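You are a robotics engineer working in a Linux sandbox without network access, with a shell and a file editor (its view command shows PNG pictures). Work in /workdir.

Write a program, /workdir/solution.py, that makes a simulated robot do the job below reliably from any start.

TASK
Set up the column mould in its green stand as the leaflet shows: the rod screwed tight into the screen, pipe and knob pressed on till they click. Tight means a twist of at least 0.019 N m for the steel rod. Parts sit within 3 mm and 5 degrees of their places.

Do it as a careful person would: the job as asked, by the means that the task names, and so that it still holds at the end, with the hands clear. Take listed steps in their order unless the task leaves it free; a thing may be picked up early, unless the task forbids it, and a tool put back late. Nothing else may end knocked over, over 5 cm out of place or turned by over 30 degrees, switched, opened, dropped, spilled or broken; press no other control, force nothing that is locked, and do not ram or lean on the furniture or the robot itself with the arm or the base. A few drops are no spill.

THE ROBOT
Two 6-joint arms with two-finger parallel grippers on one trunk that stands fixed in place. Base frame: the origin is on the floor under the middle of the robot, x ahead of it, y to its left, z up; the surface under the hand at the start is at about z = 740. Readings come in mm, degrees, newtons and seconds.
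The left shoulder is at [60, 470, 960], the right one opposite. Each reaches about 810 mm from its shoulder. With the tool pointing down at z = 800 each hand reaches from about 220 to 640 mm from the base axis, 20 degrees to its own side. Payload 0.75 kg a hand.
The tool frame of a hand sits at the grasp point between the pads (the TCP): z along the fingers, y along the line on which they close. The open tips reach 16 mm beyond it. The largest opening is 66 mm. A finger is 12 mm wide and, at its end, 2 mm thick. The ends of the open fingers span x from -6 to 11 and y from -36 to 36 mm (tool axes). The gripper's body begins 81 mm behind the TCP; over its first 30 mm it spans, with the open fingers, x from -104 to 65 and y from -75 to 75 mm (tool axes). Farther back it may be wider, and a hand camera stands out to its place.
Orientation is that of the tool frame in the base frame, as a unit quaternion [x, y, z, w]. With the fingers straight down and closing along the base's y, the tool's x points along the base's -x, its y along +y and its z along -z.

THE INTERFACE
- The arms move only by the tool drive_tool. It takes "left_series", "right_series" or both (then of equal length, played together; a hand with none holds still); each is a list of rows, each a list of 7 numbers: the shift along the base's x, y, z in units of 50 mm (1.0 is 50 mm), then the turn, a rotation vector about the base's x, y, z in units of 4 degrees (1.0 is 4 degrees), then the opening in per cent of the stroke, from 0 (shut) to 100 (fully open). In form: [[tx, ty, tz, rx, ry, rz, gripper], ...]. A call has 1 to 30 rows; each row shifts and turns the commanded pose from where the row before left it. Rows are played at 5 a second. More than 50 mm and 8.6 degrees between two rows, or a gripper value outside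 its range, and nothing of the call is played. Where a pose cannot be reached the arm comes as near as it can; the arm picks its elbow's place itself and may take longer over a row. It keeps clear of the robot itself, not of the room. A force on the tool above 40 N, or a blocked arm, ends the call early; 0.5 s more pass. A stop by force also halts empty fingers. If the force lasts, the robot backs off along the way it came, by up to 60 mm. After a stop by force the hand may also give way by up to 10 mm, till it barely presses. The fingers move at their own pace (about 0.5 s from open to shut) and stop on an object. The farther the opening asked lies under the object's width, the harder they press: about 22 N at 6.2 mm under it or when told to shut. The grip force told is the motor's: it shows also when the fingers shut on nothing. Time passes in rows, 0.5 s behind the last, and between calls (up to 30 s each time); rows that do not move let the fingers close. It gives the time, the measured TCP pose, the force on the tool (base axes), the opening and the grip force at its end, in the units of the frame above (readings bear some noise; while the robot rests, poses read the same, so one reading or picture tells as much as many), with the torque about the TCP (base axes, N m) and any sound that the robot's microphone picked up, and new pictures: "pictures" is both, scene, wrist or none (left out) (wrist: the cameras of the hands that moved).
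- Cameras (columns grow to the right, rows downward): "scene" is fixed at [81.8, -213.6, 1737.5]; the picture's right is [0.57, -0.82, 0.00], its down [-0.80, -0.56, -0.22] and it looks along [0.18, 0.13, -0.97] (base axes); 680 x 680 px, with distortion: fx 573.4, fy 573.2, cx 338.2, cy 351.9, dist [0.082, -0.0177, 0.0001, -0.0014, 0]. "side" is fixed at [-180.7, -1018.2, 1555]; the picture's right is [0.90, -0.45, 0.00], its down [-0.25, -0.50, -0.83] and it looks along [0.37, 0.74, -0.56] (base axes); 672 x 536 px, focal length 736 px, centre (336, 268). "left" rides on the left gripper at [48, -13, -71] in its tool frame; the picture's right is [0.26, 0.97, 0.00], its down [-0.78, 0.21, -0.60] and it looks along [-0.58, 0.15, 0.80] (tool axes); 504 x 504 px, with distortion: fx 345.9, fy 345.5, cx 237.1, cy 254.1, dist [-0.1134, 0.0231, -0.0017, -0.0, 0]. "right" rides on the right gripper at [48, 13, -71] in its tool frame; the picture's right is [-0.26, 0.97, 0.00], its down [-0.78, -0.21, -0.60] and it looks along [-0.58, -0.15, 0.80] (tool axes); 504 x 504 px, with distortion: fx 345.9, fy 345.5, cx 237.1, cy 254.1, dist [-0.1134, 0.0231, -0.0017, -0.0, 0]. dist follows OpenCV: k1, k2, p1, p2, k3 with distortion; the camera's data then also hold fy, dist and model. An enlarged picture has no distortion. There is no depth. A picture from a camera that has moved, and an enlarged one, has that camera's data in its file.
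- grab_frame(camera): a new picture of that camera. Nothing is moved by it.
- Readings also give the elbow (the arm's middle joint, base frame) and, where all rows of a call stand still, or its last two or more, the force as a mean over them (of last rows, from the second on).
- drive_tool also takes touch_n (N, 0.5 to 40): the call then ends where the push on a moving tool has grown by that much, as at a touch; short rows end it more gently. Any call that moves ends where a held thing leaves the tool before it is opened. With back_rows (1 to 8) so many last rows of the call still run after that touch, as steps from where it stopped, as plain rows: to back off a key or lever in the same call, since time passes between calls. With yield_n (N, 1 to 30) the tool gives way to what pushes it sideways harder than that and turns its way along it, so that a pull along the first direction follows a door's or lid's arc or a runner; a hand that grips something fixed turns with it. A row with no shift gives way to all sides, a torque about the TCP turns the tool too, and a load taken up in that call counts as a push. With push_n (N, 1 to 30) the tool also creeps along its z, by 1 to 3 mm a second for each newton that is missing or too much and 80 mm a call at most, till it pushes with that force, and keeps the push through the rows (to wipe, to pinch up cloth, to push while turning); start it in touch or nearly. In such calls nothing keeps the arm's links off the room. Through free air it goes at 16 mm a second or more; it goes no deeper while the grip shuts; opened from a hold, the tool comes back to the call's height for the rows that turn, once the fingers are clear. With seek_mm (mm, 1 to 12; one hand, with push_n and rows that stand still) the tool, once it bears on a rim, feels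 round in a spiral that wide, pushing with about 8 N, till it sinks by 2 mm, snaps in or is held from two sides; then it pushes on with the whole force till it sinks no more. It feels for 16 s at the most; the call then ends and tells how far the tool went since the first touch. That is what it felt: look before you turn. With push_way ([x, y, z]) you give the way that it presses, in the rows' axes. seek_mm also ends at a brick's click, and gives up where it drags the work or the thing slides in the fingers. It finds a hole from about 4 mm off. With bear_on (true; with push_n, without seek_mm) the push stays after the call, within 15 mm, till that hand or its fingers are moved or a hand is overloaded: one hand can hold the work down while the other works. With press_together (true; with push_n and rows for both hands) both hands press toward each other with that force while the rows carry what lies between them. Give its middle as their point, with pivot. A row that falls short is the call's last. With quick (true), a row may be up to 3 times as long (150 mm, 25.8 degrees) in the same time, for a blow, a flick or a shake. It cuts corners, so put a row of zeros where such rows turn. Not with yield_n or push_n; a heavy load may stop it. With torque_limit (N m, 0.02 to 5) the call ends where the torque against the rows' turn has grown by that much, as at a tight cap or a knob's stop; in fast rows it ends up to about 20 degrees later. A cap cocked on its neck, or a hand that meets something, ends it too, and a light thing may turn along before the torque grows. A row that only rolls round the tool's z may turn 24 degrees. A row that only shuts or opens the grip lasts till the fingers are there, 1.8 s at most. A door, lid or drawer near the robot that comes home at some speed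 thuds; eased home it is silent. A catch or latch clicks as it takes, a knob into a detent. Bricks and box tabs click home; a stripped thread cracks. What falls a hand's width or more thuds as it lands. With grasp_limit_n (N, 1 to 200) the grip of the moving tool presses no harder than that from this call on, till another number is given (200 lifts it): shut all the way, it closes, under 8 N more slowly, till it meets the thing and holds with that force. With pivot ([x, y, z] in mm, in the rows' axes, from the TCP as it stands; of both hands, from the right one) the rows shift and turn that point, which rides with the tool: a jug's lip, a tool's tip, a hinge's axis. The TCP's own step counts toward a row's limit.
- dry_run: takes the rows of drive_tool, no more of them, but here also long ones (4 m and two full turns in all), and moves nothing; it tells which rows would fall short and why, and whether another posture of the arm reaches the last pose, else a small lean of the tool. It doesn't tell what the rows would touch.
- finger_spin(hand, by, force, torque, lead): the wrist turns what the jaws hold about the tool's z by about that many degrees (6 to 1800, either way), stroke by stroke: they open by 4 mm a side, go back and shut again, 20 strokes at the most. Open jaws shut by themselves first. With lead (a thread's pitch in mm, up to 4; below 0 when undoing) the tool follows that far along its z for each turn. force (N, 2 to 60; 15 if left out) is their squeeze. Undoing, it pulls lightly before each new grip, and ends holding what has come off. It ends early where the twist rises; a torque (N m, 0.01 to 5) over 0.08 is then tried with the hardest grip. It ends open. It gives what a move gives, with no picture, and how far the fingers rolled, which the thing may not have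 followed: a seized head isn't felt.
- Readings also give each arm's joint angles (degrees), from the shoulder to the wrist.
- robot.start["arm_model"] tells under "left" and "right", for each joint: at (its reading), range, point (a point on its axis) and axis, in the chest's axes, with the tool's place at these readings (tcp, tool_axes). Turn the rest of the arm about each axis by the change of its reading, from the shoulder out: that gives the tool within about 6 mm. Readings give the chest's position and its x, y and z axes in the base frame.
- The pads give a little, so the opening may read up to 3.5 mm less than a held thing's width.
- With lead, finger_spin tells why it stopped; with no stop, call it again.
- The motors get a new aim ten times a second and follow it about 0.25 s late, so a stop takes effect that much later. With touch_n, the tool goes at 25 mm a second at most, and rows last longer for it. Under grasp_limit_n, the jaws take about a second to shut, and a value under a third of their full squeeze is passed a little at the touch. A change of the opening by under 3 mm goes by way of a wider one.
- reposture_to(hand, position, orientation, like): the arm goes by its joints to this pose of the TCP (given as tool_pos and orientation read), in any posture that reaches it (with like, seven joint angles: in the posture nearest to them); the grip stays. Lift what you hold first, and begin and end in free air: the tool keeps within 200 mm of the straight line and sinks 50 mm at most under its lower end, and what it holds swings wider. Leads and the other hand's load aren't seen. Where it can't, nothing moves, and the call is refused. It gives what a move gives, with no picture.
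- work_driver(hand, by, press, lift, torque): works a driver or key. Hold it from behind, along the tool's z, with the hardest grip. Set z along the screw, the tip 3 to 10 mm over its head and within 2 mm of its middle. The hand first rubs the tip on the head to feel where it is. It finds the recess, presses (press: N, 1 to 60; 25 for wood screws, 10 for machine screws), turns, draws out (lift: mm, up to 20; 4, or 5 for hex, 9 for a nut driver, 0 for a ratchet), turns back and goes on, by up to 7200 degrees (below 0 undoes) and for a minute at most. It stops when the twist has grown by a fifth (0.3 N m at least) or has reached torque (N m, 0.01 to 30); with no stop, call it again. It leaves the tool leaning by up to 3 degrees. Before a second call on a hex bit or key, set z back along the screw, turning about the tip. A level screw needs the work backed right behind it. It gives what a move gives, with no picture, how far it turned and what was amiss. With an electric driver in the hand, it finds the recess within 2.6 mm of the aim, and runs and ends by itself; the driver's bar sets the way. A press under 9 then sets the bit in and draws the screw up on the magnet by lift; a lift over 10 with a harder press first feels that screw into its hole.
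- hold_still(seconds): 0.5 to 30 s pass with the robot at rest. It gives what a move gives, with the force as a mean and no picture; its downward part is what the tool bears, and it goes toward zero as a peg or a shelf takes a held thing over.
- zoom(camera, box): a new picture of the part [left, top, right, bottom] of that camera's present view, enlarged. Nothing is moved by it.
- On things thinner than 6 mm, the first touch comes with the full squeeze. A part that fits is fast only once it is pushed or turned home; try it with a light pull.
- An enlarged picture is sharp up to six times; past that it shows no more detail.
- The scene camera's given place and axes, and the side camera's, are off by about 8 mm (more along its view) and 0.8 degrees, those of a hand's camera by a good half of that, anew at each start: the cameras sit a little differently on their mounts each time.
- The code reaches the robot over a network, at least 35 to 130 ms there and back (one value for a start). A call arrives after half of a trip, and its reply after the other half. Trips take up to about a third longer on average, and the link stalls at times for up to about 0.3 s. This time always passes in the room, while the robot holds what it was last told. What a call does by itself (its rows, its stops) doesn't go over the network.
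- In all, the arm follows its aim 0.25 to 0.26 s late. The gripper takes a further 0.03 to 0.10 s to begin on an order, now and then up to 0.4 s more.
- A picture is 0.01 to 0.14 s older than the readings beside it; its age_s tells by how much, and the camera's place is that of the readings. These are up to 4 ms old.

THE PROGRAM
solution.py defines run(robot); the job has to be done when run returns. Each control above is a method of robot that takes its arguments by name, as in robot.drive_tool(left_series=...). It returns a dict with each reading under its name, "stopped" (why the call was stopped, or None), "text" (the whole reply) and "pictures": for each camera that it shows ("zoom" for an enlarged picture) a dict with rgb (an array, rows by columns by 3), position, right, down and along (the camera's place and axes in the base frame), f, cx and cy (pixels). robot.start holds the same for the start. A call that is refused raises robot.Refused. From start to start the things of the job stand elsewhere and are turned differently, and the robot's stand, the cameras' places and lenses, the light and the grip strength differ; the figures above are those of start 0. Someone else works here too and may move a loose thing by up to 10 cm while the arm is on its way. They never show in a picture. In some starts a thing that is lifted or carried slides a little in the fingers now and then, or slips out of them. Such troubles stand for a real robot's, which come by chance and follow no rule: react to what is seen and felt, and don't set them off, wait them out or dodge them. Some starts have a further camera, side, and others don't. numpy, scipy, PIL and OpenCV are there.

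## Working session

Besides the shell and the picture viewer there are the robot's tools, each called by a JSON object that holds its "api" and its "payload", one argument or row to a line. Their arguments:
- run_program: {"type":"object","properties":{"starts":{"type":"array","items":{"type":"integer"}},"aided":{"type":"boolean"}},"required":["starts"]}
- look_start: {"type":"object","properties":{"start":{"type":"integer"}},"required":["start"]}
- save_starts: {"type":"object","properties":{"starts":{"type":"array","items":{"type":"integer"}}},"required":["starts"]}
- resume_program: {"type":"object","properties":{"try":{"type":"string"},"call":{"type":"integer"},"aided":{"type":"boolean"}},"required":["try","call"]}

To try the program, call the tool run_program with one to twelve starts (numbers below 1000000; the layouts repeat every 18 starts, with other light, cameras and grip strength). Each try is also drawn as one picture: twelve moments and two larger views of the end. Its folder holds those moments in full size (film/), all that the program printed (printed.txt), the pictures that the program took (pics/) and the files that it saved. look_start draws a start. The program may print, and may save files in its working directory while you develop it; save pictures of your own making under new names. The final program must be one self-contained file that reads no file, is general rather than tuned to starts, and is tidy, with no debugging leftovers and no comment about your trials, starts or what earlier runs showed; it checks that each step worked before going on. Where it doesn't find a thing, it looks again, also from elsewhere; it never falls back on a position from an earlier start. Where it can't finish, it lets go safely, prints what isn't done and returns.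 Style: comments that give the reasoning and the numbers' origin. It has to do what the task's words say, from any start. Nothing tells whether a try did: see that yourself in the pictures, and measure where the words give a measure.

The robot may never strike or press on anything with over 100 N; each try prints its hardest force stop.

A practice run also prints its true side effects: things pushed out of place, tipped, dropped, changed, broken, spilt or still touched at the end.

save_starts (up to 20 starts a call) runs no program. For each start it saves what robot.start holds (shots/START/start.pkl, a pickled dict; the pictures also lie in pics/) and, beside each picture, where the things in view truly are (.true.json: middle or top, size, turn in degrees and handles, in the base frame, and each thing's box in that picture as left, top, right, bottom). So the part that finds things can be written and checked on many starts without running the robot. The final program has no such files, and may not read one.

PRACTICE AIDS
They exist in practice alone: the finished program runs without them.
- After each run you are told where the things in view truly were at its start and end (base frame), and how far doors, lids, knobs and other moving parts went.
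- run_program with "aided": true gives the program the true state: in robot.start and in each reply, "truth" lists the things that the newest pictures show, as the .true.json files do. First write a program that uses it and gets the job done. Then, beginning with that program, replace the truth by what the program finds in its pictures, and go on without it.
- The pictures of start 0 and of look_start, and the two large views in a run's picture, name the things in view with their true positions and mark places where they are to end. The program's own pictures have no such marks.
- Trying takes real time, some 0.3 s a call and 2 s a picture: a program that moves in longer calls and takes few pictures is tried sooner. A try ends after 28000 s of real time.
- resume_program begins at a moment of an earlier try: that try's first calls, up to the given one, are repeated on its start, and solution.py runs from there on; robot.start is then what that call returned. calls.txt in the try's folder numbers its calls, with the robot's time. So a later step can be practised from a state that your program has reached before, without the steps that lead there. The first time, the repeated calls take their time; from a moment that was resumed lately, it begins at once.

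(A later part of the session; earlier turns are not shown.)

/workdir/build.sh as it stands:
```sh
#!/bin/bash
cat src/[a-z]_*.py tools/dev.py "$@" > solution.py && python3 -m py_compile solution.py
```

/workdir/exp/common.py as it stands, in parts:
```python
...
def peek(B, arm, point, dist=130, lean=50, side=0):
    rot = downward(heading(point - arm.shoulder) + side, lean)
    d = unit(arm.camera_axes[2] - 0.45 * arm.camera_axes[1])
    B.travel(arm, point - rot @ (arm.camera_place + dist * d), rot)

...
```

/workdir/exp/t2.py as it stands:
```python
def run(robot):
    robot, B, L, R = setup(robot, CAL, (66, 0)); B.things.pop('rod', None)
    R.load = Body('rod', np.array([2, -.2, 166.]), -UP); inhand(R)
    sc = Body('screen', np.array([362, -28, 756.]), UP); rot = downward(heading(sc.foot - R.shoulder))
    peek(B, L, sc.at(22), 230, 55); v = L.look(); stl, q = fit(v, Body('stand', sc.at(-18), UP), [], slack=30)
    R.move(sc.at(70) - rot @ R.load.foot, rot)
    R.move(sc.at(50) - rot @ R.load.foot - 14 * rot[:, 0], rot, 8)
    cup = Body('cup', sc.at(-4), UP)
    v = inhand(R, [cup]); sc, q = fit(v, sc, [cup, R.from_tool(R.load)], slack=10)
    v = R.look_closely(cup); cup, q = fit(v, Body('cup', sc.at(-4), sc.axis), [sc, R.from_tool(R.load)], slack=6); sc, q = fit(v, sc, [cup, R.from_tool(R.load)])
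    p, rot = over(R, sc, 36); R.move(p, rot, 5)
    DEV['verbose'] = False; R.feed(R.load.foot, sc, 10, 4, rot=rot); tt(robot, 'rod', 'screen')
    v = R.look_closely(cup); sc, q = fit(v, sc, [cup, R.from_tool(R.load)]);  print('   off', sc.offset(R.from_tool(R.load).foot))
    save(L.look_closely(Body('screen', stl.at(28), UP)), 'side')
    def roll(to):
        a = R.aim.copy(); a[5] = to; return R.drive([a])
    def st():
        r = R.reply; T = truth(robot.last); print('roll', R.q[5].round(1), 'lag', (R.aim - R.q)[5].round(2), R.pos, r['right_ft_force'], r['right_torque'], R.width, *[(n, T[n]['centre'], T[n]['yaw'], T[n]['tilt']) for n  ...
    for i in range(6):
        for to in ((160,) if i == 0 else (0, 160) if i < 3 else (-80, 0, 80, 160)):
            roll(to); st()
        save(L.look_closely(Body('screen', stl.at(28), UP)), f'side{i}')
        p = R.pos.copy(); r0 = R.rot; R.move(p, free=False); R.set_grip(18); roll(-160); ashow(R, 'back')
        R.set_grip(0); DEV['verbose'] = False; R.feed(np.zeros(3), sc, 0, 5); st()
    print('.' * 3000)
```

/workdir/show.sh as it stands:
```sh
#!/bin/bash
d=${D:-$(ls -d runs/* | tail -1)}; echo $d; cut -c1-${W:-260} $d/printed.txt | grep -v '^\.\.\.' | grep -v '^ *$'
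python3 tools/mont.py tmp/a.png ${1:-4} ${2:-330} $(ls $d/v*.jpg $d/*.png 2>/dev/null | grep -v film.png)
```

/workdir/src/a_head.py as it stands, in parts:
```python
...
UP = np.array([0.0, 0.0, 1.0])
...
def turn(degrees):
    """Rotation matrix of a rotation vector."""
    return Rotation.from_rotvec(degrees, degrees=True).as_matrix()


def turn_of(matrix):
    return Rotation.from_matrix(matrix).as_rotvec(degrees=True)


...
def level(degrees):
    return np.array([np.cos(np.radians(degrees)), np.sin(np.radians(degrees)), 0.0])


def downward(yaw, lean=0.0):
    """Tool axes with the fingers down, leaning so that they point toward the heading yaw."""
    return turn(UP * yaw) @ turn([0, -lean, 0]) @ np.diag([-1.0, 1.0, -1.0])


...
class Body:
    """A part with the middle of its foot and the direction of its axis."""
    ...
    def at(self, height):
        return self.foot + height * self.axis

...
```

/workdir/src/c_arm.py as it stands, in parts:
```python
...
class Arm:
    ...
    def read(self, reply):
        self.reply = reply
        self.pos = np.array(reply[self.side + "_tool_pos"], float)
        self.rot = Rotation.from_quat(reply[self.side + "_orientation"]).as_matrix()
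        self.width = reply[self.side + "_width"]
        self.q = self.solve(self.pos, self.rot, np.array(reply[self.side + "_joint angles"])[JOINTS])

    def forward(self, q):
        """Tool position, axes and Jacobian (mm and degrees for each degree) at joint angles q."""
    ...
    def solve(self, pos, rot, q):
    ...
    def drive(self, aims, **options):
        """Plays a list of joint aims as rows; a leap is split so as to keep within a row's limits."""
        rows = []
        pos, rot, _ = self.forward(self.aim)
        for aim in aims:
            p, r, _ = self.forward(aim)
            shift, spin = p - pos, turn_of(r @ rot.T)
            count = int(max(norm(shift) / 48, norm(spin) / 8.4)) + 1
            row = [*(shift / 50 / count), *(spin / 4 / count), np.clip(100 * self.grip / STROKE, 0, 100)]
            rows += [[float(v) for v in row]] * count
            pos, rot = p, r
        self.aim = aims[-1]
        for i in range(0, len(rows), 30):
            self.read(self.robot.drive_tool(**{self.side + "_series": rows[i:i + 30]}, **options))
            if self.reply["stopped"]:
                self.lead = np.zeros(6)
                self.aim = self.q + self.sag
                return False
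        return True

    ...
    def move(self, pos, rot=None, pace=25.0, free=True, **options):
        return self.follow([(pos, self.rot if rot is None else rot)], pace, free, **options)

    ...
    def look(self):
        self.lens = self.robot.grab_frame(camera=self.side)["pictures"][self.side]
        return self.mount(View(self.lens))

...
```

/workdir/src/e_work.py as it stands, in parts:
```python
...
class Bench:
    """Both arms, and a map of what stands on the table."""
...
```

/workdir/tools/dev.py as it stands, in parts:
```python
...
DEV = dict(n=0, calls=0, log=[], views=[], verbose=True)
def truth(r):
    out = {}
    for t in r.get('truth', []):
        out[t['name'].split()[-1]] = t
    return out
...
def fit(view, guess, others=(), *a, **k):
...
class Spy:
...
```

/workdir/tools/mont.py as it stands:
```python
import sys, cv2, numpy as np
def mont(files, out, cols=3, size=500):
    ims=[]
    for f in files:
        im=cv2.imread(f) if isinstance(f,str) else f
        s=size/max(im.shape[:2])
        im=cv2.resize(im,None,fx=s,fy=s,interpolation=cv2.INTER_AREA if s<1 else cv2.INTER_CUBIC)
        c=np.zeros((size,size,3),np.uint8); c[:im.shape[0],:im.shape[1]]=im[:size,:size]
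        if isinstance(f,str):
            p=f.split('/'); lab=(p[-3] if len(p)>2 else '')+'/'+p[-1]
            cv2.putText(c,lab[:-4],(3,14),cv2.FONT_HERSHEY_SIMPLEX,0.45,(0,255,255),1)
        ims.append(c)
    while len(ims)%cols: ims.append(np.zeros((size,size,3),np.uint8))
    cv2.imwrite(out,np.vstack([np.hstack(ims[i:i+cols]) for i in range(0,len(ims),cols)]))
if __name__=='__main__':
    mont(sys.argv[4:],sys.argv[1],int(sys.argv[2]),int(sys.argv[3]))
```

```bash
cd /workdir && W=330 ./show.sh 6 250
```

```text
runs/018_start15
['stand', 'cup', 'screen', 'rod', 'pipe', 'guide', 'collar', 'knob', 'holder']
   v0004 fit rod [ 297.65 -130.4   872.32] tilt [ 0.12 -0.03] q 0.95 moved [-0.63 -0.89  2.43]
   load [  3.06  -0.19 163.56] [-0.01  0.   -1.  ]
   v0006 fit stand [365.13 -28.06 742.67] tilt [-0.63  0.19] q 0.80 moved [ 3.13 -0.06  4.67]
   v0009 fit rod [368.34 -17.75 802.38] tilt [0.72 1.06] q 0.88 moved [ 0.11 -0.12 -1.56]
   load [  3.1   -0.35 165.12] [-0.02  0.   -1.  ]
   v0009 fit screen [361.31 -31.27 757.94] tilt [1.16 1.13] q 1.00 moved [-0.69 -3.27  1.94]
   v0010 fit cup [362.89 -33.97 753.88] tilt [0.56 1.16] q 0.99 moved [ 1.66 -2.62 -0.06]
   v0010 fit screen [361.25 -31.38 757.1 ] tilt [0.82 1.25] q 0.89 moved [-0.05 -0.11 -0.84]
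   TRUE rod [361.0, -24.0, 867.0] z[780.0, 955.0] tilt 0 yaw -75.0; screen [362.0, -24.0, 769.0] z[758.0, 780.0] tilt 0 yaw -134.0
   off (array([ 0.5 ,  0.94, -0.03]), np.float64(19.92800621119884))
roll 159.6 lag 0.36 [360.3 -27.2 951.2] [-15.2, -22.6, -7.9] [0.24, -0.25, 0.02] 6.7 ('rod', [359.0, -23.0, 876.0], 125.0, 1) ('screen', [359.0, -25.0, 778.0], 83.0, 1) ('cup', [363.0, -25.0, 767.0], -160.0, 0)
   [31 drive_tool t=155.5] stopped=None ['right hand out of reach, approached as far as the arm can: row 3 (row 3: joint 6 at its end (1 is at the shoulder); short by 1.0 mm and 8.0 degrees)']
   [31 t=155.5] back right p [361.5 -28.8 972.2] z-axis [-1.6  -5.18] F [-17.4 -25.   -7.6] T [0.27, -0.26, 0.0] w 17.9 0.1 aim-q-sag [  -0.05   -4.09    9.8     0.35   -8.69 -335.03]
roll 175.4 lag -334.76 [364.7 -28.7 912.4] [-8.9, -12.0, -5.0] [0.24, -0.28, -0.01] 0.1 ('rod', [366.0, 78.0, 765.0], -119.0, 104) ('screen', [358.0, -17.0, 789.0], -24.0, 104) ('cup', [363.0, -26.0, 767.0], -160.0, 0)
   [59 drive_tool t=177.7] stopped=None ['right hand out of reach, approached as far as the arm can: row 1 (row 1: joint 6 at its end (1 is at the shoulder); short by 1.0 mm and 9.0 degrees)']
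roll 175.4 lag -175.39 [364.7 -28.6 912.6] [-7.6, -11.3, -2.7] [0.21, -0.27, 0.02] 0.1 ('rod', [366.0, 78.0, 765.0], -119.0, 104) ('screen', [358.0, -17.0, 789.0], -24.0, 104) ('cup', [363.0, -26.0, 767.0], -160.0, 0)
   [60 drive_tool t=178.4] stopped=None ['right hand out of reach, approached as far as the arm can: row 1 (row 1: joint 6 at its end (1 is at the shoulder); short by 1.0 mm and 8.0 degrees)']
roll 175.4 lag -15.39 [364.7 -28.6 912.8] [-9.7, -14.8, -5.1] [0.31, -0.3, 0.01] 0.1 ('rod', [366.0, 78.0, 765.0], -119.0, 104) ('screen', [358.0, -17.0, 789.0], -24.0, 104) ('cup', [363.0, -26.0, 767.0], -160.0, 0)
   [62 drive_tool t=179.3] stopped=None ['right hand out of reach, approached as far as the arm can: row 1 (row 1: joint 6 at its end (1 is at the shoulder); short by 6.0 mm and 8.0 degrees)']
   [64 drive_tool t=181.8] stopped=None ['right hand out of reach, approached as far as the arm can: row 1 (row 1: joint 6 at its end (1 is at the shoulder); short by 2.0 mm and 8.0 degrees)']
   [64 t=181.8] back right p [364.8 -28.6 912.5] z-axis [-1.61 -5.18] F [-1.4 -2.5  0.2] T [-0.13, -0.02, -0.01] w 18.1 0.1 aim-q-sag [  -0.05   -0.97    0.09   -0.2     0.01 -335.23]
   [100 drive_tool t=210.3] stopped=None ['right hand out of reach, approached as far as the arm can: row 1 (row 1: joint 6 at its end (1 is at the shoulder); short by 4.0 mm and 1.0 degrees)']
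roll 175.3 lag -333.86 [363.7 -28.8 855. ] [1.0, 2.8, 4.2] [-0.3, 0.22, -0.03] 0.0 ('rod', [366.0, 78.0, 765.0], -119.0, 104) ('screen', [358.0, -17.0, 789.0], -24.0, 104) ('cup', [363.0, -26.0, 767.0], -160.0, 0)
   [101 drive_tool t=211.0] stopped=None ['right hand out of reach, approached as far as the arm can: row 1 (row 1: joint 6 at its end (1 is at the shoulder); short by 1.0 mm and 8.0 degrees)']
roll 175.3 lag -175.28 [364.  -29.1 854.8] [2.9, 6.5, 3.5] [-0.28, 0.23, -0.09] 0.0 ('rod', [366.0, 78.0, 765.0], -119.0, 104) ('screen', [358.0, -17.0, 789.0], -24.0, 104) ('cup', [363.0, -26.0, 767.0], -160.0, 0)
   [102 drive_tool t=211.8] stopped=None ['right hand out of reach, approached as far as the arm can: row 1 (row 1: joint 6 at its end (1 is at the shoulder); short by 1.0 mm and 8.0 degrees)']
roll 175.3 lag -15.3 [364.9 -30.5 852.4] [-11.0, -15.3, -0.4] [0.28, -0.26, 0.04] 0.0 ('rod', [366.0, 78.0, 765.0], -119.0, 104) ('screen', [358.0, -17.0, 789.0], -24.0, 104) ('cup', [363.0, -26.0, 767.0], -160.0, 0)
   [104 drive_tool t=212.6] stopped=None ['right hand out of reach, approached as far as the arm can: row 1 (row 1: joint 6 at its end (1 is at the shoulder); short by 4.0 mm and 8.0 degrees)']
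   [106 drive_tool t=215.2] stopped=None ['right hand out of reach, approached as far as the arm can: row 1 (row 1: joint 6 at its end (1 is at the shoulder); short by 7.0 mm and 8.0 degrees)']
   [106 t=215.2] back right p [365.4 -31.6 853.4] z-axis [-3.07 -5.21] F [-12.4 -17.2  -2. ] T [0.3, -0.19, -0.04] w 18.3 0.1 aim-q-sag [   0.18   -0.93    0.26   -0.55   -0.41 -335.08]
   [123 drive_tool t=228.7] stopped=None ['right hand out of reach, approached as far as the arm can: row 1 (row 1: joint 6 at its end (1 is at the shoulder); short by 3.0 mm and 1.0 degrees)']
roll 175.3 lag -333.26 [365.1 -30.7 822.6] [4.1, 2.6, 8.0] [-0.28, 0.23, 0.02] 0.1 ('rod', [363.0, 84.0, 777.0], -167.0, 94) ('screen', [357.0, -14.0, 785.0], -12.0, 94) ('cup', [363.0, -24.0, 770.0], -160.0, 6)
   [131 drive_tool t=234.8] stopped=None ['right hand out of reach, approached as far as the arm can: row 1 (row 1: joint 6 at its end (1 is at the shoulder); short by 1.0 mm and 8.0 degrees)']
roll 175.3 lag -255.33 [365.1 -30.7 822.2] [3.5, 2.8, 7.4] [-0.26, 0.18, 0.0] 0.1 ('rod', [363.0, 84.0, 778.0], -171.0, 94) ('screen', [357.0, -13.0, 785.0], -11.0, 94) ('cup', [362.0, -24.0, 770.0], -161.0, 7)
   [132 drive_tool t=235.5] stopped=None ['right hand out of reach, approached as far as the arm can: row 1 (row 1: joint 6 at its end (1 is at the shoulder); short by 1.0 mm and 8.0 degrees)']
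roll 175.4 lag -175.37 [365.2 -30.  822.1] [4.8, 4.7, 7.2] [-0.38, 0.08, -0.01] 0.1 ('rod', [361.0, 85.0, 779.0], -172.0, 93) ('screen', [356.0, -13.0, 785.0], -10.0, 93) ('cup', [362.0, -24.0, 771.0], -160.0, 9)
   [133 drive_tool t=236.3] stopped=None ['right hand out of reach, approached as far as the arm can: row 1 (row 1: joint 6 at its end (1 is at the shoulder); short by 1.0 mm and 8.0 degrees)']
roll 175.3 lag -95.29 [365.1 -29.9 821.8] [4.2, 3.1, 7.4] [-0.32, 0.09, 0.0] 0.1 ('rod', [361.0, 86.0, 779.0], -173.0, 93) ('screen', [356.0, -12.0, 785.0], -9.0, 93) ('cup', [362.0, -24.0, 771.0], -161.0, 10)
   [134 drive_tool t=237.1] stopped=None ['right hand out of reach, approached as far as the arm can: row 1 (row 1: joint 6 at its end (1 is at the shoulder); short by 1.0 mm and 8.0 degrees)']
roll 175.3 lag -15.33 [365.7 -31.1 820.5] [5.5, 7.4, 7.0] [-0.33, 0.1, 0.01] 0.1 ('rod', [360.0, 85.0, 783.0], -180.0, 91) ('screen', [356.0, -13.0, 784.0], -4.0, 91) ('cup', [362.0, -24.0, 772.0], -161.0, 11)
   [136 drive_tool t=237.9] stopped=None ['right hand out of reach, approached as far as the arm can: row 1 (row 1: joint 6 at its end (1 is at the shoulder); short by 5.0 mm and 5.0 degrees)']
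   [138 drive_tool t=240.8] stopped=None ['right hand out of reach, approached as far as the arm can: row 1 (row 1: joint 6 at its end (1 is at the shoulder); short by 11.0 mm and 8.0 degrees)']
   [138 t=240.8] back right p [369.7 -32.4 827.1] z-axis [-3.99 -5.03] F [-12.7 -19.5   1.9] T [0.25, -0.3, 0.03] w 17.9 0.0 aim-q-sag [   0.58   -1.22    1.9    -0.78   -2.03 -335.14]
roll 175.3 lag -332.77 [364.5 -32.4 797. ] [5.0, 1.4, 11.6] [-0.16, 0.16, 0.01] 0.0 ('rod', [365.0, 93.0, 763.0], -154.0, 103) ('screen', [362.0, -3.0, 784.0], -35.0, 103) ('cup', [364.0, -21.0, 776.0], -161.0, 21)
   [160 drive_tool t=258.5] stopped=None ['right hand out of reach, approached as far as the arm can: row 1 (row 1: joint 6 at its end (1 is at the shoulder); short by 2.0 mm and 8.0 degrees)']
roll 175.2 lag -255.22 [364.  -32.3 797.1] [4.1, 1.0, 11.5] [-0.18, 0.1, 0.04] 0.0 ('rod', [365.0, 93.0, 763.0], -154.0, 103) ('screen', [362.0, -3.0, 784.0], -35.0, 103) ('cup', [364.0, -21.0, 776.0], -161.0, 21)
   [161 drive_tool t=259.3] stopped=None ['right hand out of reach, approached as far as the arm can: row 1 (row 1: joint 6 at its end (1 is at the shoulder); short by 1.0 mm and 8.0 degrees)']
roll 175.2 lag -175.22 [363.5 -33.  795.7] [6.0, 2.9, 10.7] [-0.16, 0.16, 0.06] 0.0 ('rod', [365.0, 93.0, 763.0], -154.0, 103) ('screen', [362.0, -3.0, 784.0], -35.0, 103) ('cup', [364.0, -21.0, 776.0], -161.0, 21)
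   [162 drive_tool t=260.0] stopped=None ['right hand out of reach, approached as far as the arm can: row 1 (row 1: joint 6 at its end (1 is at the shoulder); short by 1.0 mm and 8.0 degrees)']
roll 175.2 lag -95.22 [363.4 -33.  795.6] [-1.6, -7.3, 11.0] [0.06, 0.04, 0.01] 0.0 ('rod', [365.0, 93.0, 763.0], -154.0, 103) ('screen', [362.0, -3.0, 784.0], -35.0, 103) ('cup', [364.0, -21.0, 776.0], -161.0, 22)
   [163 drive_tool t=260.8] stopped=None ['right hand out of reach, approached as far as the arm can: row 1 (row 1: joint 6 at its end (1 is at the shoulder); short by 1.0 mm and 8.0 degrees)']
roll 175.2 lag -15.22 [363.3 -33.  795.4] [-0.1, -4.3, 9.1] [-0.13, 0.09, 0.02] 0.0 ('rod', [365.0, 93.0, 763.0], -154.0, 103) ('screen', [362.0, -3.0, 784.0], -35.0, 103) ('cup', [364.0, -21.0, 776.0], -161.0, 22)
   [165 drive_tool t=261.6] stopped=None ['right hand out of reach, approached as far as the arm can: row 1 (row 1: joint 6 at its end (1 is at the shoulder); short by 5.0 mm and 5.0 degrees)']
   [167 drive_tool t=264.2] stopped=None ['right hand out of reach, approached as far as the arm can: row 1 (row 1: joint 6 at its end (1 is at the shoulder); short by 12.0 mm and 8.0 degrees)']
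   [167 t=264.2] back right p [364.1 -33.2 798. ] z-axis [-6.1  -5.25] F [-14.8 -20.9   2.4] T [0.26, -0.29, 0.05] w 17.9 0.2 aim-q-sag [   0.26   -1.33    1.31   -0.86   -1.44 -335.18]
   [178 drive_tool t=273.0] stopped=stopped in row 1 (right hand): the force on the tool passed its limit at 40 N (the readings are from after the stop); the commanded pose is now the measured one ['stops so far: 1, the hardest at 40 N', 'stopped in row 1 (right hand): the force on the tool passed its limit at 40 N (the readings
roll 175.2 lag -0.12 [356.7 -32.7 787.2] [2.3, 3.4, 0.9] [-0.28, 0.13, 0.04] 0.0 ('rod', [387.0, 90.0, 756.0], 178.0, 98) ('screen', [370.0, -13.0, 772.0], -72.0, 126) ('cup', [364.0, -24.0, 767.0], -162.0, 0)
   [179 drive_tool t=273.8] stopped=None ['right hand out of reach, approached as far as the arm can: row 1 (row 1: joint 6 at its end (1 is at the shoulder); short by 1.0 mm and 8.0 degrees)', 'stops so far: 1, the hardest at 40 N']
roll 175.2 lag -255.16 [356.7 -32.8 787.2] [4.1, 6.5, 2.2] [-0.33, 0.18, 0.02] 0.0 ('rod', [387.0, 90.0, 756.0], 178.0, 98) ('screen', [370.0, -13.0, 772.0], -72.0, 126) ('cup', [364.0, -24.0, 767.0], -162.0, 0)
   [180 drive_tool t=274.5] stopped=None ['right hand out of reach, approached as far as the arm can: row 1 (row 1: joint 6 at its end (1 is at the shoulder); short by 1.0 mm and 8.0 degrees)', 'stops so far: 1, the hardest at 40 N']
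roll 175.1 lag -175.12 [357.4 -33.8 787.5] [-10.6, -13.9, 1.0] [0.28, -0.27, 0.02] 0.0 ('rod', [387.0, 90.0, 756.0], 178.0, 98) ('screen', [370.0, -13.0, 772.0], -72.0, 127) ('cup', [364.0, -24.0, 767.0], -162.0, 0)
   [181 drive_tool t=275.3] stopped=None ['right hand out of reach, approached as far as the arm can: row 1 (row 1: joint 6 at its end (1 is at the shoulder); short by 1.0 mm and 8.0 degrees)', 'stops so far: 1, the hardest at 40 N']
roll 175.1 lag -95.12 [357.6 -33.7 787.7] [-10.9, -13.4, -0.7] [0.22, -0.25, 0.02] 0.0 ('rod', [387.0, 90.0, 756.0], 178.0, 98) ('screen', [370.0, -13.0, 772.0], -72.0, 127) ('cup', [364.0, -24.0, 767.0], -162.0, 0)
   [182 drive_tool t=276.1] stopped=None ['right hand out of reach, approached as far as the arm can: row 1 (row 1: joint 6 at its end (1 is at the shoulder); short by 1.0 mm and 8.0 degrees)', 'stops so far: 1, the hardest at 40 N']
roll 175.2 lag -15.21 [358.3 -34.  787.8] [6.4, 10.2, 1.6] [-0.42, 0.19, 0.03] 0.0 ('rod', [387.0, 90.0, 756.0], 178.0, 98) ('screen', [371.0, -13.0, 771.0], -72.0, 126) ('cup', [364.0, -24.0, 767.0], -162.0, 0)
   [184 drive_tool t=276.9] stopped=None ['right hand out of reach, approached as far as the arm can: row 1 (row 1: joint 6 at its end (1 is at the shoulder); short by 1.0 mm and 8.0 degrees)', 'stops so far: 1, the hardest at 40 N']
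   [185 drive_tool t=279.1] stopped=None ['stops so far: 1, the hardest at 40 N']
   [186 drive_tool t=279.9] stopped=None ['right hand out of reach, approached as far as the arm can: row 1 (row 1: joint 6 at its end (1 is at the shoulder); short by 3.0 mm and 8.0 degrees)', 'stops so far: 1, the hardest at 40 N']
   [186 t=279.9] back right p [357.9 -38.5 782. ] z-axis [-8.32 -6.18] F [ 8.4 12.2  1.5] T [-0.38, 0.27, 0.02] w 18.0 0.0 aim-q-sag [   0.28    0.01   -1.26   -0.08    0.78 -335.1 ]
   [187 drive_tool t=281.2] stopped=None ['stops so far: 1, the hardest at 40 N']
   [188 drive_tool t=282.0] stopped=None ['stops so far: 1, the hardest at 40 N']
   [189 drive_tool t=282.8] stopped=None ['stops so far: 1, the hardest at 40 N']
   [190 drive_tool t=283.5] stopped=None ['stops so far: 1, the hardest at 40 N']
roll 175.3 lag -334.94 [361.1 -34.1 788.9] [-20.0, -26.9, 9.5] [0.22, -0.2, -0.03] 0.3 ('rod', [387.0, 90.0, 756.0], 178.0, 98) ('screen', [371.0, -13.0, 771.0], -72.0, 126) ('cup', [364.0, -24.0, 767.0], -162.0, 0)
```

View /workdir/tmp/a.png

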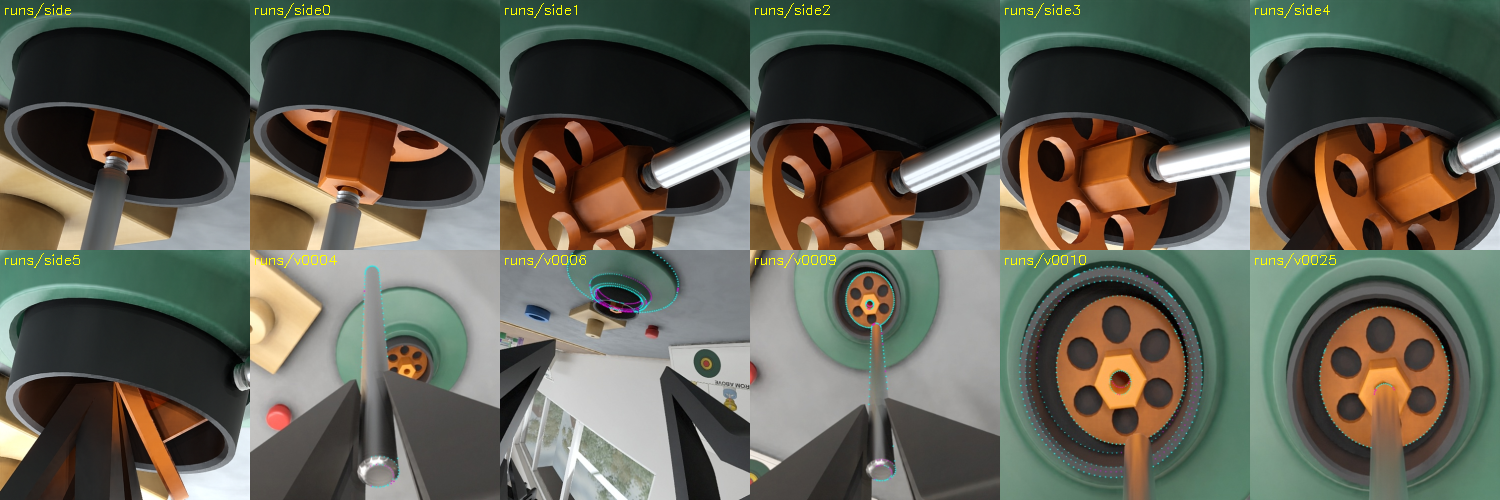

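```bash
cd /workdir && python3 - <<'EOF'
s=open('/workdir/exp/t2.py').read()
s=s[:s.index('    def roll(to):')]+'''    def roll(to):
        a = R.aim.copy(); a[5] = to; return R.drive(list(np.linspace(R.aim, a, int(abs(to - R.aim[5]) / 8.3) + 2)[1:]))
    def st():
        r = R.reply; T = truth(robot.last); print(DEV['calls'], 'roll', R.q[5].round(1), 'lag', (R.aim - R.q - R.sag), R.pos, r['right_ft_force'], r['right_torque'][2], R.width, *[(n[:3], T[n]['centre'], T[n]['yaw'], T[n]['tilt']) for n in ('rod', 'screen')])
    st(); print(R.forward(R.aim)[0])
    for to in (3, 6, 12, 20, 40, 80, 160):
        roll(to); st(); print(R.forward(R.aim)[0])
    print('.' * 3000)
'''
s=s.replace("peek(B, L, sc.at(22), 230, 55); v = L.look(); stl, q = fit(v, Body('stand', sc.at(-18), UP), [], slack=30)","pass")
open('/workdir/exp/t2.py','w').write(s)
EOF
./build.sh exp/common.py exp/t2.py
```

```text
(no output)
```

{"api": "resume_program", "payload": {
  "try": "013_start15",
  "call": 86,
  "aided": true
}}

```text
start 15: the program crashed; ended at 141 s after 23 calls; force stops 0; side effects: col rod is still touched; picture: runs/019_start15/film.png
truly, at the start (base frame, mm): iron stand middle [364.0, -25.0, 752.0], turned -90.0 degrees; end cup middle [326.0, 93.0, 753.0], turned 173.0 degrees; flower screen middle [326.0, -186.0, 751.0], turned 174.0 degrees; rod guide middle [331.0, -308.0, 750.0], turned 101.0 degrees; pouring collar middle [440.0, 206.0, 760.0], turned 81.0 degrees; steel rod middle [418.0, -165.0, 843.0], turned -90.0 degrees; mould pipe middle [273.0, 345.0, 795.0], turned -169.0 degrees; pull knob middle [509.0, -87.0, 751.0], turned -145.0 degrees; rod holder middle [418.0, -165.0, 764.0], turned -90.0 degrees; column mould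 leaflet middle [691.0, 96.0, 873.0], turned -81.0 degrees
truly, at the end (base frame, mm): iron stand middle [364.0, -25.0, 752.0], turned -90.0 degrees; end cup middle [363.0, -26.0, 767.0], turned -160.0 degrees; flower screen middle [362.0, -24.0, 769.0], turned -134.0 degrees; rod guide middle [331.0, -308.0, 750.0], turned 101.0 degrees; pouring collar middle [440.0, 206.0, 760.0], turned 81.0 degrees; steel rod middle [361.0, -24.0, 867.0], turned -75.0 degrees; mould pipe middle [273.0, 345.0, 795.0], turned -169.0 degrees; pull knob middle [509.0, -87.0, 751.0], turned -145.0 degrees; rod holder middle [418.0, -165.0, 764.0], turned -90.0 degrees; column mould leaflet middle [691.0, 96.0, 873.0], turned -81.0 degrees
['stand', 'cup', 'screen', 'rod', 'pipe', 'guide', 'collar', 'knob', 'holder']
   v0004 fit rod [ 297.65 -130.39  872.33] tilt [ 0.12 -0.03] q 0.95 moved [-0.62 -0.89  2.44]
   load [  3.05  -0.19 163.55] [-0.01  0.   -1.  ]
   v0007 fit rod [367.59 -16.57 804.39] tilt [0.9  0.85] q 0.92 moved [ 0.04 -0.05 -1.36]
   load [  3.08  -0.26 164.91] [-0.02 -0.   -1.  ]
   v0007 fit screen [361.34 -31.53 758.22] tilt [1.19 1.12] q 1.00 moved [-0.66 -3.53  2.22]
   v0008 fit cup [362.99 -34.25 754.1 ] tilt [0.58 1.26] q 0.99 moved [ 1.73 -2.64 -0.12]
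   v0008 fit screen [361.35 -31.65 757.33] tilt [0.84 1.26] q 0.95 moved [ 0.01 -0.12 -0.88]
   TRUE rod [361.0, -24.0, 867.0] z[780.0, 955.0] tilt 0 yaw -75.0; screen [362.0, -24.0, 769.0] z[758.0, 780.0] tilt 0 yaw -134.0
   off (array([ 0.22,  0.59, -0.02]), np.float64(20.130629591395703))
Traceback (most recent call last):
  File "solution.py", line 797, in run
    save(L.look_closely(Body('screen', stl.at(28), UP)), 'side')
                                       ^^^
NameError: name 'stl' is not defined. Did you mean: 'str'?
```

```bash
cd /workdir && W=330 ./show.sh 6 250 | tail -19
```

```text
['stand', 'cup', 'screen', 'rod', 'pipe', 'guide', 'collar', 'knob', 'holder']
   v0004 fit rod [ 297.65 -130.39  872.33] tilt [ 0.12 -0.03] q 0.95 moved [-0.62 -0.89  2.44]
   load [  3.05  -0.19 163.55] [-0.01  0.   -1.  ]
   v0007 fit rod [367.59 -16.57 804.39] tilt [0.9  0.85] q 0.92 moved [ 0.04 -0.05 -1.36]
   load [  3.08  -0.26 164.91] [-0.02 -0.   -1.  ]
   v0007 fit screen [361.34 -31.53 758.22] tilt [1.19 1.12] q 1.00 moved [-0.66 -3.53  2.22]
   v0008 fit cup [362.99 -34.25 754.1 ] tilt [0.58 1.26] q 0.99 moved [ 1.73 -2.64 -0.12]
   v0008 fit screen [361.35 -31.65 757.33] tilt [0.84 1.26] q 0.95 moved [ 0.01 -0.12 -0.88]
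   TRUE rod [361.0, -24.0, 867.0] z[780.0, 955.0] tilt 0 yaw -75.0; screen [362.0, -24.0, 769.0] z[758.0, 780.0] tilt 0 yaw -134.0
   off (array([ 0.22,  0.59, -0.02]), np.float64(20.130629591395703))
Traceback (most recent call last):
  File "solution.py", line 797, in run
    save(L.look_closely(Body('screen', stl.at(28), UP)), 'side')
                                       ^^^
NameError: name 'stl' is not defined. Did you mean: 'str'?
```

```bash
cd /workdir && sed -i "/stl.at(28)/d" exp/t2.py && ./build.sh exp/common.py exp/t2.py
```

```text
(no output)
```

{"api": "resume_program", "payload": {
  "try": "013_start15",
  "call": 86,
  "aided": true
}}

```text
start 15: the program ran to its end; ended at 149 s after 29 calls; force stops 0; side effects: col rod is still touched; picture: runs/020_start15/film.png
truly, at the start (base frame, mm): iron stand middle [364.0, -25.0, 752.0], turned -90.0 degrees; end cup middle [326.0, 93.0, 753.0], turned 173.0 degrees; flower screen middle [326.0, -186.0, 751.0], turned 174.0 degrees; rod guide middle [331.0, -308.0, 750.0], turned 101.0 degrees; pouring collar middle [440.0, 206.0, 760.0], turned 81.0 degrees; steel rod middle [418.0, -165.0, 843.0], turned -90.0 degrees; mould pipe middle [273.0, 345.0, 795.0], turned -169.0 degrees; pull knob middle [509.0, -87.0, 751.0], turned -145.0 degrees; rod holder middle [418.0, -165.0, 764.0], turned -90.0 degrees; column mould leaflet middle [691.0, 96.0, 873.0], turned -81.0 degrees
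truly, at the end (base frame, mm): iron stand middle [364.0, -25.0, 752.0], turned -90.0 degrees; end cup middle [363.0, -26.0, 767.0], turned -160.0 degrees; flower screen middle [361.0, -25.0, 779.0], turned 66.0 degrees; rod guide middle [331.0, -308.0, 750.0], turned 101.0 degrees; pouring collar middle [440.0, 206.0, 760.0], turned 81.0 degrees; steel rod middle [361.0, -23.0, 877.0], turned 125.0 degrees; mould pipe middle [273.0, 345.0, 795.0], turned -169.0 degrees; pull knob middle [509.0, -87.0, 751.0], turned -145.0 degrees; rod holder middle [418.0, -165.0, 764.0], turned -90.0 degrees; column mould leaflet middle [691.0, 96.0, 873.0], turned -81.0 degrees
..........................................................................................................................................................................................................................................................................................................................................................................................................................................................................................................................................................................................................................................................................................................................................................................................................................................................................................................................................................................................................................................................................................................................................................................................................................................................................................................................................................................................................................................................................................................................................................................................................................................................................................................................................................................................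.........................................................................................................................................................................................................................................................................................................................................................................................................................................................................................................................................................................................................................................................................................................................................................................................................
```

```bash
cd /workdir && W=330 ./show.sh 6 250 | tail -17
```

```text
   off (array([ 0.22,  0.22, -0.  ]), np.float64(20.220387470763136))
22 roll -0.4 lag [ 0.26  0.2  -0.06 -0.54 -0.46  0.23] [363.2 -28.4 942.9] [0.2, -1.5, -1.7] 0.07 6.7 ('rod', [361.0, -25.0, 868.0], -75.0, 0) ('scr', [361.0, -24.0, 770.0], -134.0, 0)
[365.62 -24.1  945.32]
23 roll 2.6 lag [ 0.2   0.17  0.11 -0.4  -0.55  0.4 ] [363.3 -28.1 943.5] [-8.7, -14.2, -7.0] 0.03 6.7 ('rod', [361.0, -24.0, 869.0], -78.0, 0) ('scr', [361.0, -24.0, 770.0], -137.0, 0)
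[365.62 -24.09 945.32]
24 roll 5.5 lag [ 0.23  0.31 -0.12 -0.45 -0.3   0.46] [363.4 -28.1 943.6] [1.8, 2.3, -0.4] 0.05 6.7 ('rod', [361.0, -24.0, 869.0], -81.0, 0) ('scr', [361.0, -23.0, 771.0], -140.0, 0)
[365.62 -24.09 945.32]
25 roll 11.6 lag [ 0.1   0.16  0.36  0.02 -0.53  0.36] [364.3 -27.6 944.7] [-9.1, -14.3, -7.3] 0.04 6.7 ('rod', [362.0, -24.0, 870.0], -87.0, 1) ('scr', [363.0, -23.0, 772.0], -146.0, 1)
[365.63 -24.09 945.32]
26 roll 20.0 lag [-0.06  0.21  0.31  0.24 -0.45  0.  ] [363.8 -27.1 944.9] [-8.3, -14.1, -5.7] 0.02 6.7 ('rod', [362.0, -23.0, 870.0], -95.0, 1) ('scr', [363.0, -23.0, 772.0], -154.0, 1)
[365.63 -24.09 945.32]
27 roll 39.9 lag [-0.32  0.2   0.71  0.88 -0.98  0.08] [363.4 -27.3 947. ] [-9.4, -14.8, -4.8] 0.02 6.7 ('rod', [362.0, -23.0, 872.0], -115.0, 1) ('scr', [364.0, -23.0, 774.0], -174.0, 1)
[365.65 -24.09 945.32]
28 roll 80.3 lag [-0.57 -0.49  2.99  1.72 -3.23 -0.34] [363.9 -27.5 952.6] [-14.4, -22.3, -7.5] 0.08 6.7 ('rod', [363.0, -23.0, 878.0], -155.0, 1) ('scr', [365.0, -24.0, 780.0], 146.0, 1)
[365.67 -24.1  945.32]
29 roll 159.8 lag [-0.41 -2.86  7.25  0.78 -7.36  0.19] [362.3 -26.9 952.6] [-15.6, -22.9, -8.8] 0.05 6.7 ('rod', [361.0, -23.0, 877.0], 125.0, 1) ('scr', [361.0, -25.0, 779.0], 66.0, 1)
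[365.68 -24.15 945.32]
```

```bash
cd /workdir && sed -i 's/self.aim = self.q + self.sag$/self.aim = self.q/' src/c_arm.py && cat > exp/t3.py <<'EOF'
def run(robot):
    robot = Spy(robot); B = Bench(robot); R = B.right; L = B.left
    def roll(to):
        a = R.aim.copy(); a[5] = to; return R.drive(list(np.linspace(R.aim, a, int(abs(to - R.aim[5]) / 8.3) + 2)[1:]))
    def st(t): print(t, 'q', R.q.round(0), 'aim-q', R.aim - R.q, 'lead', R.lead[1].round(1), R.reply['right_ft_force'])
    L.move(L.shoulder + [260, 0, 80], downward(0))
    R.move(R.shoulder + [300, 0, 90], downward(0)); st('a')
    for to in (80, 160, -160, 0): roll(to); st('roll')
    for r, z in ((420, 90), (500, 90), (420, 90), (300, 90), (300, 30), (420, 30), (540, 30), (500, 30), (420, 30)):
        R.move(R.shoulder + level(-5) * r + UP * z, downward(0)); st((r, z))
    R.read(robot.hold_still(seconds=20)); st('wait')
    R.read(robot.hold_still(seconds=20)); st('wait')
    print('.' * 3000)
EOF
./build.sh exp/t3.py
```

```text
(no output)
```

{"api": "run_program", "payload": {
  "starts": [15,3],
  "aided": true
}}

```text
start 15: the program ran to its end; ended at 81 s after 18 calls; force stops 0; side effects: none; picture: runs/021_start15/film.png
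truly, at the start (base frame, mm): iron stand middle [364.0, -25.0, 752.0], turned -90.0 degrees; end cup middle [326.0, 93.0, 753.0], turned 173.0 degrees; flower screen middle [326.0, -186.0, 751.0], turned 174.0 degrees; rod guide middle [331.0, -308.0, 750.0], turned 101.0 degrees; pouring collar middle [440.0, 206.0, 760.0], turned 81.0 degrees; steel rod middle [418.0, -165.0, 843.0], turned -90.0 degrees; mould pipe middle [273.0, 345.0, 795.0], turned -169.0 degrees; pull knob middle [509.0, -87.0, 751.0], turned -145.0 degrees; rod holder middle [418.0, -165.0, 764.0], turned -90.0 degrees; column mould leaflet middle [691.0, 96.0, 873.0], turned -81.0 degrees
truly, at the end (base frame, mm): iron stand middle [364.0, -25.0, 752.0], turned -90.0 degrees; end cup middle [326.0, 93.0, 753.0], turned 173.0 degrees; flower screen middle [326.0, -186.0, 751.0], turned 174.0 degrees; rod guide middle [331.0, -308.0, 750.0], turned 101.0 degrees; pouring collar middle [440.0, 206.0, 760.0], turned 81.0 degrees; steel rod middle [418.0, -165.0, 843.0], turned -90.0 degrees; mould pipe middle [273.0, 345.0, 795.0], turned -169.0 degrees; pull knob middle [509.0, -87.0, 751.0], turned -145.0 degrees; rod holder middle [418.0, -165.0, 764.0], turned -90.0 degrees
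................................................................................................................................................................................................................................................................................................................................................................................................................................................................................................................................................................................................................................................................................................................................................................................................................................................................................................................................................................................................................................................................................................................................................................................................................................................................................................................................................................................................................................................................................................................................................................................................................................................................................................................................................................................................................................................................................................................................................................................................................................................................................................................................................................................................................................................................................................................................................................................................................................................................................................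...................................................................................................

start 3: the program ran to its end; ended at 82 s after 18 calls; force stops 0; side effects: none; picture: runs/021_start3/film.png
truly, at the start (base frame, mm): iron stand middle [419.0, 3.0, 752.0], turned -86.0 degrees; end cup middle [277.0, 58.0, 753.0], turned -159.0 degrees; flower screen middle [443.0, -141.0, 751.0], turned -19.0 degrees; rod guide middle [392.0, -310.0, 750.0], turned 89.0 degrees; pouring collar middle [303.0, 180.0, 760.0], turned -100.0 degrees; steel rod middle [539.0, -170.0, 843.0], turned -100.0 degrees; mould pipe middle [436.0, 149.0, 795.0], turned -25.0 degrees; pull knob middle [258.0, -81.0, 751.0], turned 78.0 degrees; rod holder middle [539.0, -170.0, 764.0], turned -100.0 degrees
truly, at the end (base frame, mm): iron stand middle [419.0, 3.0, 752.0], turned -86.0 degrees; end cup middle [277.0, 58.0, 753.0], turned -159.0 degrees; flower screen middle [443.0, -141.0, 751.0], turned -19.0 degrees; rod guide middle [392.0, -310.0, 750.0], turned 89.0 degrees; pouring collar middle [303.0, 180.0, 760.0], turned -100.0 degrees; steel rod middle [539.0, -170.0, 843.0], turned -100.0 degrees; mould pipe middle [436.0, 149.0, 795.0], turned -25.0 degrees; pull knob middle [258.0, -81.0, 751.0], turned 78.0 degrees; rod holder middle [539.0, -170.0, 764.0], turned -100.0 degrees
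................................................................................................................................................................................................................................................................................................................................................................................................................................................................................................................................................................................................................................................................................................................................................................................................................................................................................................................................................................................................................................................................................................................................................................................................................................................................................................................................................................................................................................................................................................................................................................................................................................................................................................................................................................................................................................................................................................................................................................................................................................................................................................................................................................................................................................................................................................................................................................................................................................................................................................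...................................................................................................
```

```bash
cd /workdir && for d in $(ls -d runs/* | tail -2); do echo $d; grep -v '^\.\.\.' $d/printed.txt | cut -c1-200; done
```

```text
runs/021_start15
a q [ -1. -11. 104.   1.  88.  -1.] aim-q [ 0.47 -0.68  0.27 -1.12 -0.5   0.5 ] lead -0.5 [0.7, 1.4, -7.8]
roll q [  0. -11. 103.  -1.  88.  80.] aim-q [-0.52 -0.56  0.6   0.72 -0.73 -0.41] lead -0.5 [3.3, -1.4, -2.5]
roll q [  1. -11. 103.  -1.  89. 161.] aim-q [-1.05 -0.54  1.28  1.4  -1.9  -0.65] lead -0.5 [-9.1, 0.2, -6.7]
roll q [   0.  -10.  102.   -1.   90. -159.] aim-q [-0.37 -1.16  2.09  0.55 -3.   -1.31] lead -0.5 [-2.8, -1.7, -0.2]
roll q [ -1. -10. 103.   1.  88.  -1.] aim-q [ 0.71 -1.12  1.33 -1.11 -1.23  0.79] lead -0.5 [12.3, -0.8, 3.5]
(420, 90) q [-5. 12. 76.  0. 92. -4.] aim-q [ 0.27  0.21  0.44 -1.32 -0.55 -0.16] lead 1.0 [-16.2, 2.4, -8.3]
(500, 90) q [ -5.  32.  45.   0. 103.  -5.] aim-q [ 0.3  -0.49  1.29 -1.41 -1.06 -0.15] lead 1.0 [-25.2, 2.2, -10.9]
(420, 90) q [-5. 12. 76. -0. 92. -5.] aim-q [ 0.35 -2.12  1.77 -1.32 -1.39 -0.11] lead -1.0 [18.7, -1.4, 5.9]
(300, 90) q [ -5. -12. 105.  -0.  86.  -5.] aim-q [ 0.46 -1.    1.19 -1.09 -0.88  0.01] lead -1.0 [13.2, 0.2, 5.8]
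(300, 30) q [ -5.  -9. 114.  -0.  76.  -5.] aim-q [ 0.61  0.91  1.2  -0.8  -1.48  0.47] lead 1.0 [0.8, -0.8, 7.6]
(420, 30) q [-5. 13. 88.  0. 80. -5.] aim-q [ 0.44  0.65 -0.05 -0.99 -0.72  0.25] lead 1.0 [-14.2, -0.2, -4.3]
(540, 30) q [-5. 42. 39.  0. 99. -5.] aim-q [ 0.23 -0.21  0.8  -1.39 -1.07 -0.15] lead 1.0 [-29.2, 2.2, -8.6]
(500, 30) q [-5. 30. 61. -0. 89. -5.] aim-q [ 0.19 -2.1   0.93 -1.18 -0.9   0.15] lead -1.0 [23.7, -2.5, 4.6]
(420, 30) q [-5. 12. 87.  0. 81. -5.] aim-q [ 0.33 -1.65  1.08 -1.02 -1.04  0.66] lead -1.0 [18.1, -1.2, 3.7]
wait q [-5. 12. 87.  0. 80. -5.] aim-q [ 0.42 -1.1   0.59 -1.06 -0.77  0.64] lead -1.0 [6.0, -0.1, -1.0]
wait q [-5. 11. 87.  0. 80. -5.] aim-q [ 0.45 -0.81  0.61 -1.09 -0.73  0.55] lead -1.0 [3.0, -0.6, -0.7]
runs/021_start3
a q [ -1. -11. 103.   1.  88.  -1.] aim-q [ 0.68 -0.73  0.83 -1.04 -1.04  0.7 ] lead -0.5 [-4.1, 1.1, -8.4]
roll q [  0. -11. 103.  -0.  88.  80.] aim-q [-0.23 -0.65  0.79  0.45 -0.57 -0.14] lead -0.5 [9.7, -0.2, 3.3]
roll q [  1. -11. 103.  -1.  89. 160.] aim-q [-0.8  -0.53  1.14  1.38 -1.93 -0.41] lead -0.5 [-7.0, 0.8, -7.0]
roll q [   0.  -11.  102.   -1.   90. -159.] aim-q [-0.5  -0.96  1.91  0.76 -2.96 -1.1 ] lead -0.5 [-6.3, -1.1, -3.3]
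roll q [ -1. -11. 103.   1.  88.  -1.] aim-q [ 0.67 -1.04  1.35 -1.04 -1.25  0.85] lead -0.5 [13.1, -0.5, 6.1]
(420, 90) q [-5. 13. 77.  0. 92. -4.] aim-q [ 0.43  0.02  0.63 -1.39 -1.14  0.11] lead 1.0 [-16.3, 2.0, -7.7]
(500, 90) q [ -5.  31.  46.  -0. 102.  -5.] aim-q [ 0.38 -0.    0.42 -1.29 -0.66 -0.26] lead 1.0 [-25.0, 2.5, -10.6]
(420, 90) q [-5. 11. 76. -0. 92. -5.] aim-q [ 0.42 -1.44  0.91 -1.1  -1.09  0.  ] lead -1.0 [19.4, -1.1, 6.1]
(300, 90) q [ -5. -12. 104.  -0.  87.  -5.] aim-q [ 0.63 -0.95  1.36 -0.94 -1.56  0.63] lead -1.0 [13.1, 0.4, 6.0]
(300, 30) q [ -5.  -9. 114.   0.  76.  -5.] aim-q [ 0.81  0.97  1.24 -1.03 -1.72  0.91] lead 1.0 [1.5, -0.7, 6.5]
(420, 30) q [-5. 13. 87.  0. 81. -5.] aim-q [ 0.65  0.33  0.8  -1.18 -1.61  0.41] lead 1.0 [-14.7, 0.4, -4.9]
(540, 30) q [-5. 42. 39. -0. 98. -5.] aim-q [ 0.33 -0.43  1.24 -1.13 -1.28 -0.04] lead 1.0 [-28.7, 2.7, -8.7]
(500, 30) q [-5. 30. 61. -0. 89. -5.] aim-q [ 0.17 -2.35  1.47 -0.9  -1.19  0.03] lead -1.0 [25.0, -2.0, 4.6]
(420, 30) q [-5. 12. 87. -0. 81. -5.] aim-q [ 0.3  -1.84  1.4  -0.78 -1.39  0.47] lead -1.0 [17.9, 0.0, 3.1]
wait q [-6. 12. 87.  0. 80. -6.] aim-q [ 0.68 -1.35  0.98 -1.27 -1.17  0.83] lead -1.0 [6.5, -0.1, -0.5]
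wait q [-6. 11. 87.  0. 80. -6.] aim-q [ 0.69 -1.04  0.92 -1.31 -1.07  0.84] lead -1.0 [4.0, 0.2, -0.7]
```

```bash
cd /workdir && python3 - <<'EOF'
import pickle
for n in (0,1,2,3,4,5,15,18,21,33):
    s=pickle.load(open(f'shots/{n}/start.pkl','rb')); print(n,s['left_tool_pos'],s['left_orientation'],s['right_tool_pos'],s['right_orientation'],s['right_joint angles'], s['chest position'], s['chest axes'][0])
EOF
```

```text
0 [287.7, 40.0, 1045.1] [0.0, 1.0, 0.006, -0.003] [445.2, -394.0, 1003.9] [-0.002, 1.0, -0.002, -0.004] [11.2, 7.5, 0.0, 91.3, -0.1, 81.8, 11.1] [0.1, 0.0, 960.1] [1.0, 0.0, 0.0]
1 [362.6, 263.3, 1034.0] [0.0, 1.0, 0.003, -0.004] [286.6, -43.8, 1072.5] [0.0, 1.0, -0.007, -0.003] [62.0, 28.6, 0.0, 46.5, 0.0, 105.8, 61.9] [0.0, 0.1, 960.1] [1.0, -0.0002, 0.0]
2 [348.8, 61.2, 998.2] [0.001, 1.0, 0.006, -0.004] [311.0, -169.1, 1053.2] [0.0, 1.0, -0.004, -0.004] [50.1, 6.7, 0.0, 82.9, 0.1, 91.1, 50.0] [0.0, -0.1, 959.9] [1.0, -0.0002, 0.0]
3 [324.4, 142.1, 1003.6] [0.001, 1.0, 0.005, -0.003] [338.4, -103.5, 1016.8] [0.0, 1.0, -0.006, -0.003] [52.8, 21.0, 0.0, 69.4, 0.0, 90.4, 52.7] [0.0, -0.0, 959.8] [1.0, 0.0, 0.0]
4 [370.0, 195.3, 975.1] [0.001, 1.0, 0.004, -0.004] [326.2, -137.5, 1013.8] [0.0, 1.0, -0.004, -0.003] [51.3, 13.8, 0.0, 80.7, 0.0, 86.1, 51.3] [0.0, 0.0, 960.0] [1.0, 0.0, 0.0]
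5 [332.0, 122.9, 981.9] [0.001, 1.0, 0.005, -0.004] [319.0, -153.7, 1022.3] [0.0, 1.0, -0.004, -0.003] [50.7, 10.2, 0.0, 84.1, -0.1, 86.3, 50.7] [-0.2, 0.2, 960.1] [1.0, -0.0002, 0.0]
15 [350.9, 227.4, 1050.6] [0.001, 1.0, 0.003, -0.003] [335.8, -111.7, 976.9] [-0.001, 1.0, -0.005, -0.004] [52.4, 19.9, 0.0, 78.8, 0.0, 82.0, 52.3] [-0.1, 0.1, 960.1] [1.0, 0.0, 0.0]
18 [288.1, 35.3, 1036.8] [0.001, 1.0, 0.006, -0.003] [354.9, -221.1, 1000.2] [-0.001, 1.0, -0.003, -0.003] [40.2, 6.4, 0.0, 93.6, 0.0, 80.7, 40.0] [0.1, 0.2, 959.9] [1.0, -0.0002, 0.0]
21 [371.3, 193.1, 1032.6] [0.001, 1.0, 0.005, -0.004] [331.5, -125.4, 1053.6] [-0.001, 1.0, -0.005, -0.003] [51.8, 16.5, 0.0, 69.3, 0.1, 94.9, 51.6] [-0.1, -0.0, 960.2] [1.0, -0.0002, 0.0]
33 [410.4, 277.7, 1048.0] [0.0, 1.0, 0.002, -0.005] [287.9, -37.7, 1074.2] [-0.001, 1.0, -0.006, -0.003] [62.2, 30.6, 0.0, 42.8, 0.0, 107.4, 62.1] [0.1, 0.1, 960.0] [1.0, -0.0002, 0.0]
```

```bash
cd /workdir && cat > exp/t3.py <<'EOF'
def run(robot):
    robot = Spy(robot); B = Bench(robot); R = B.right; L = B.left
    def roll(to):
        a = R.aim.copy(); a[5] = to; return R.drive(list(np.linspace(R.aim, a, int(abs(to - R.aim[5]) / 8.3) + 2)[1:]))
    def st(t): print(t, 'q', R.q.round(0), 'aim-q', R.aim - R.q, R.pos, np.degrees(R.rot[:2, 2]), R.reply['right_ft_force'])
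    def cal():
        es = []
        for to in (-135, -45, 45, 135):
            roll(to); st('roll'); es.append(turn_of(R.forward(R.aim)[1].T @ R.rot))
        e = np.mean(es, 0); print('E', e); p, r, _ = R.forward(R.aim); R.aim = R.solve(p, r @ turn(e), R.aim); roll(0); st('0')
    L.move(L.shoulder + [260, 0, 80], downward(0))
    R.move(R.shoulder + [400, 0, 90], downward(0)); st('a')
    cal(); cal()
    R.move(R.pos + [-30, 0, 0], touch_n=0.5); st('touch')
    R.drive([R.aim] * 3); st('after')
    cal(); cal()
    for r, z in ((420, 90), (500, 90), (420, 90), (300, 90), (300, 30), (420, 30), (540, 30), (500, 30), (420, 30)):
        R.move(R.shoulder + level(-5) * r + UP * z, downward(0)); st((r, z))
    print('.' * 3000)
EOF
./build.sh exp/t3.py
```

```text
(no output)
```

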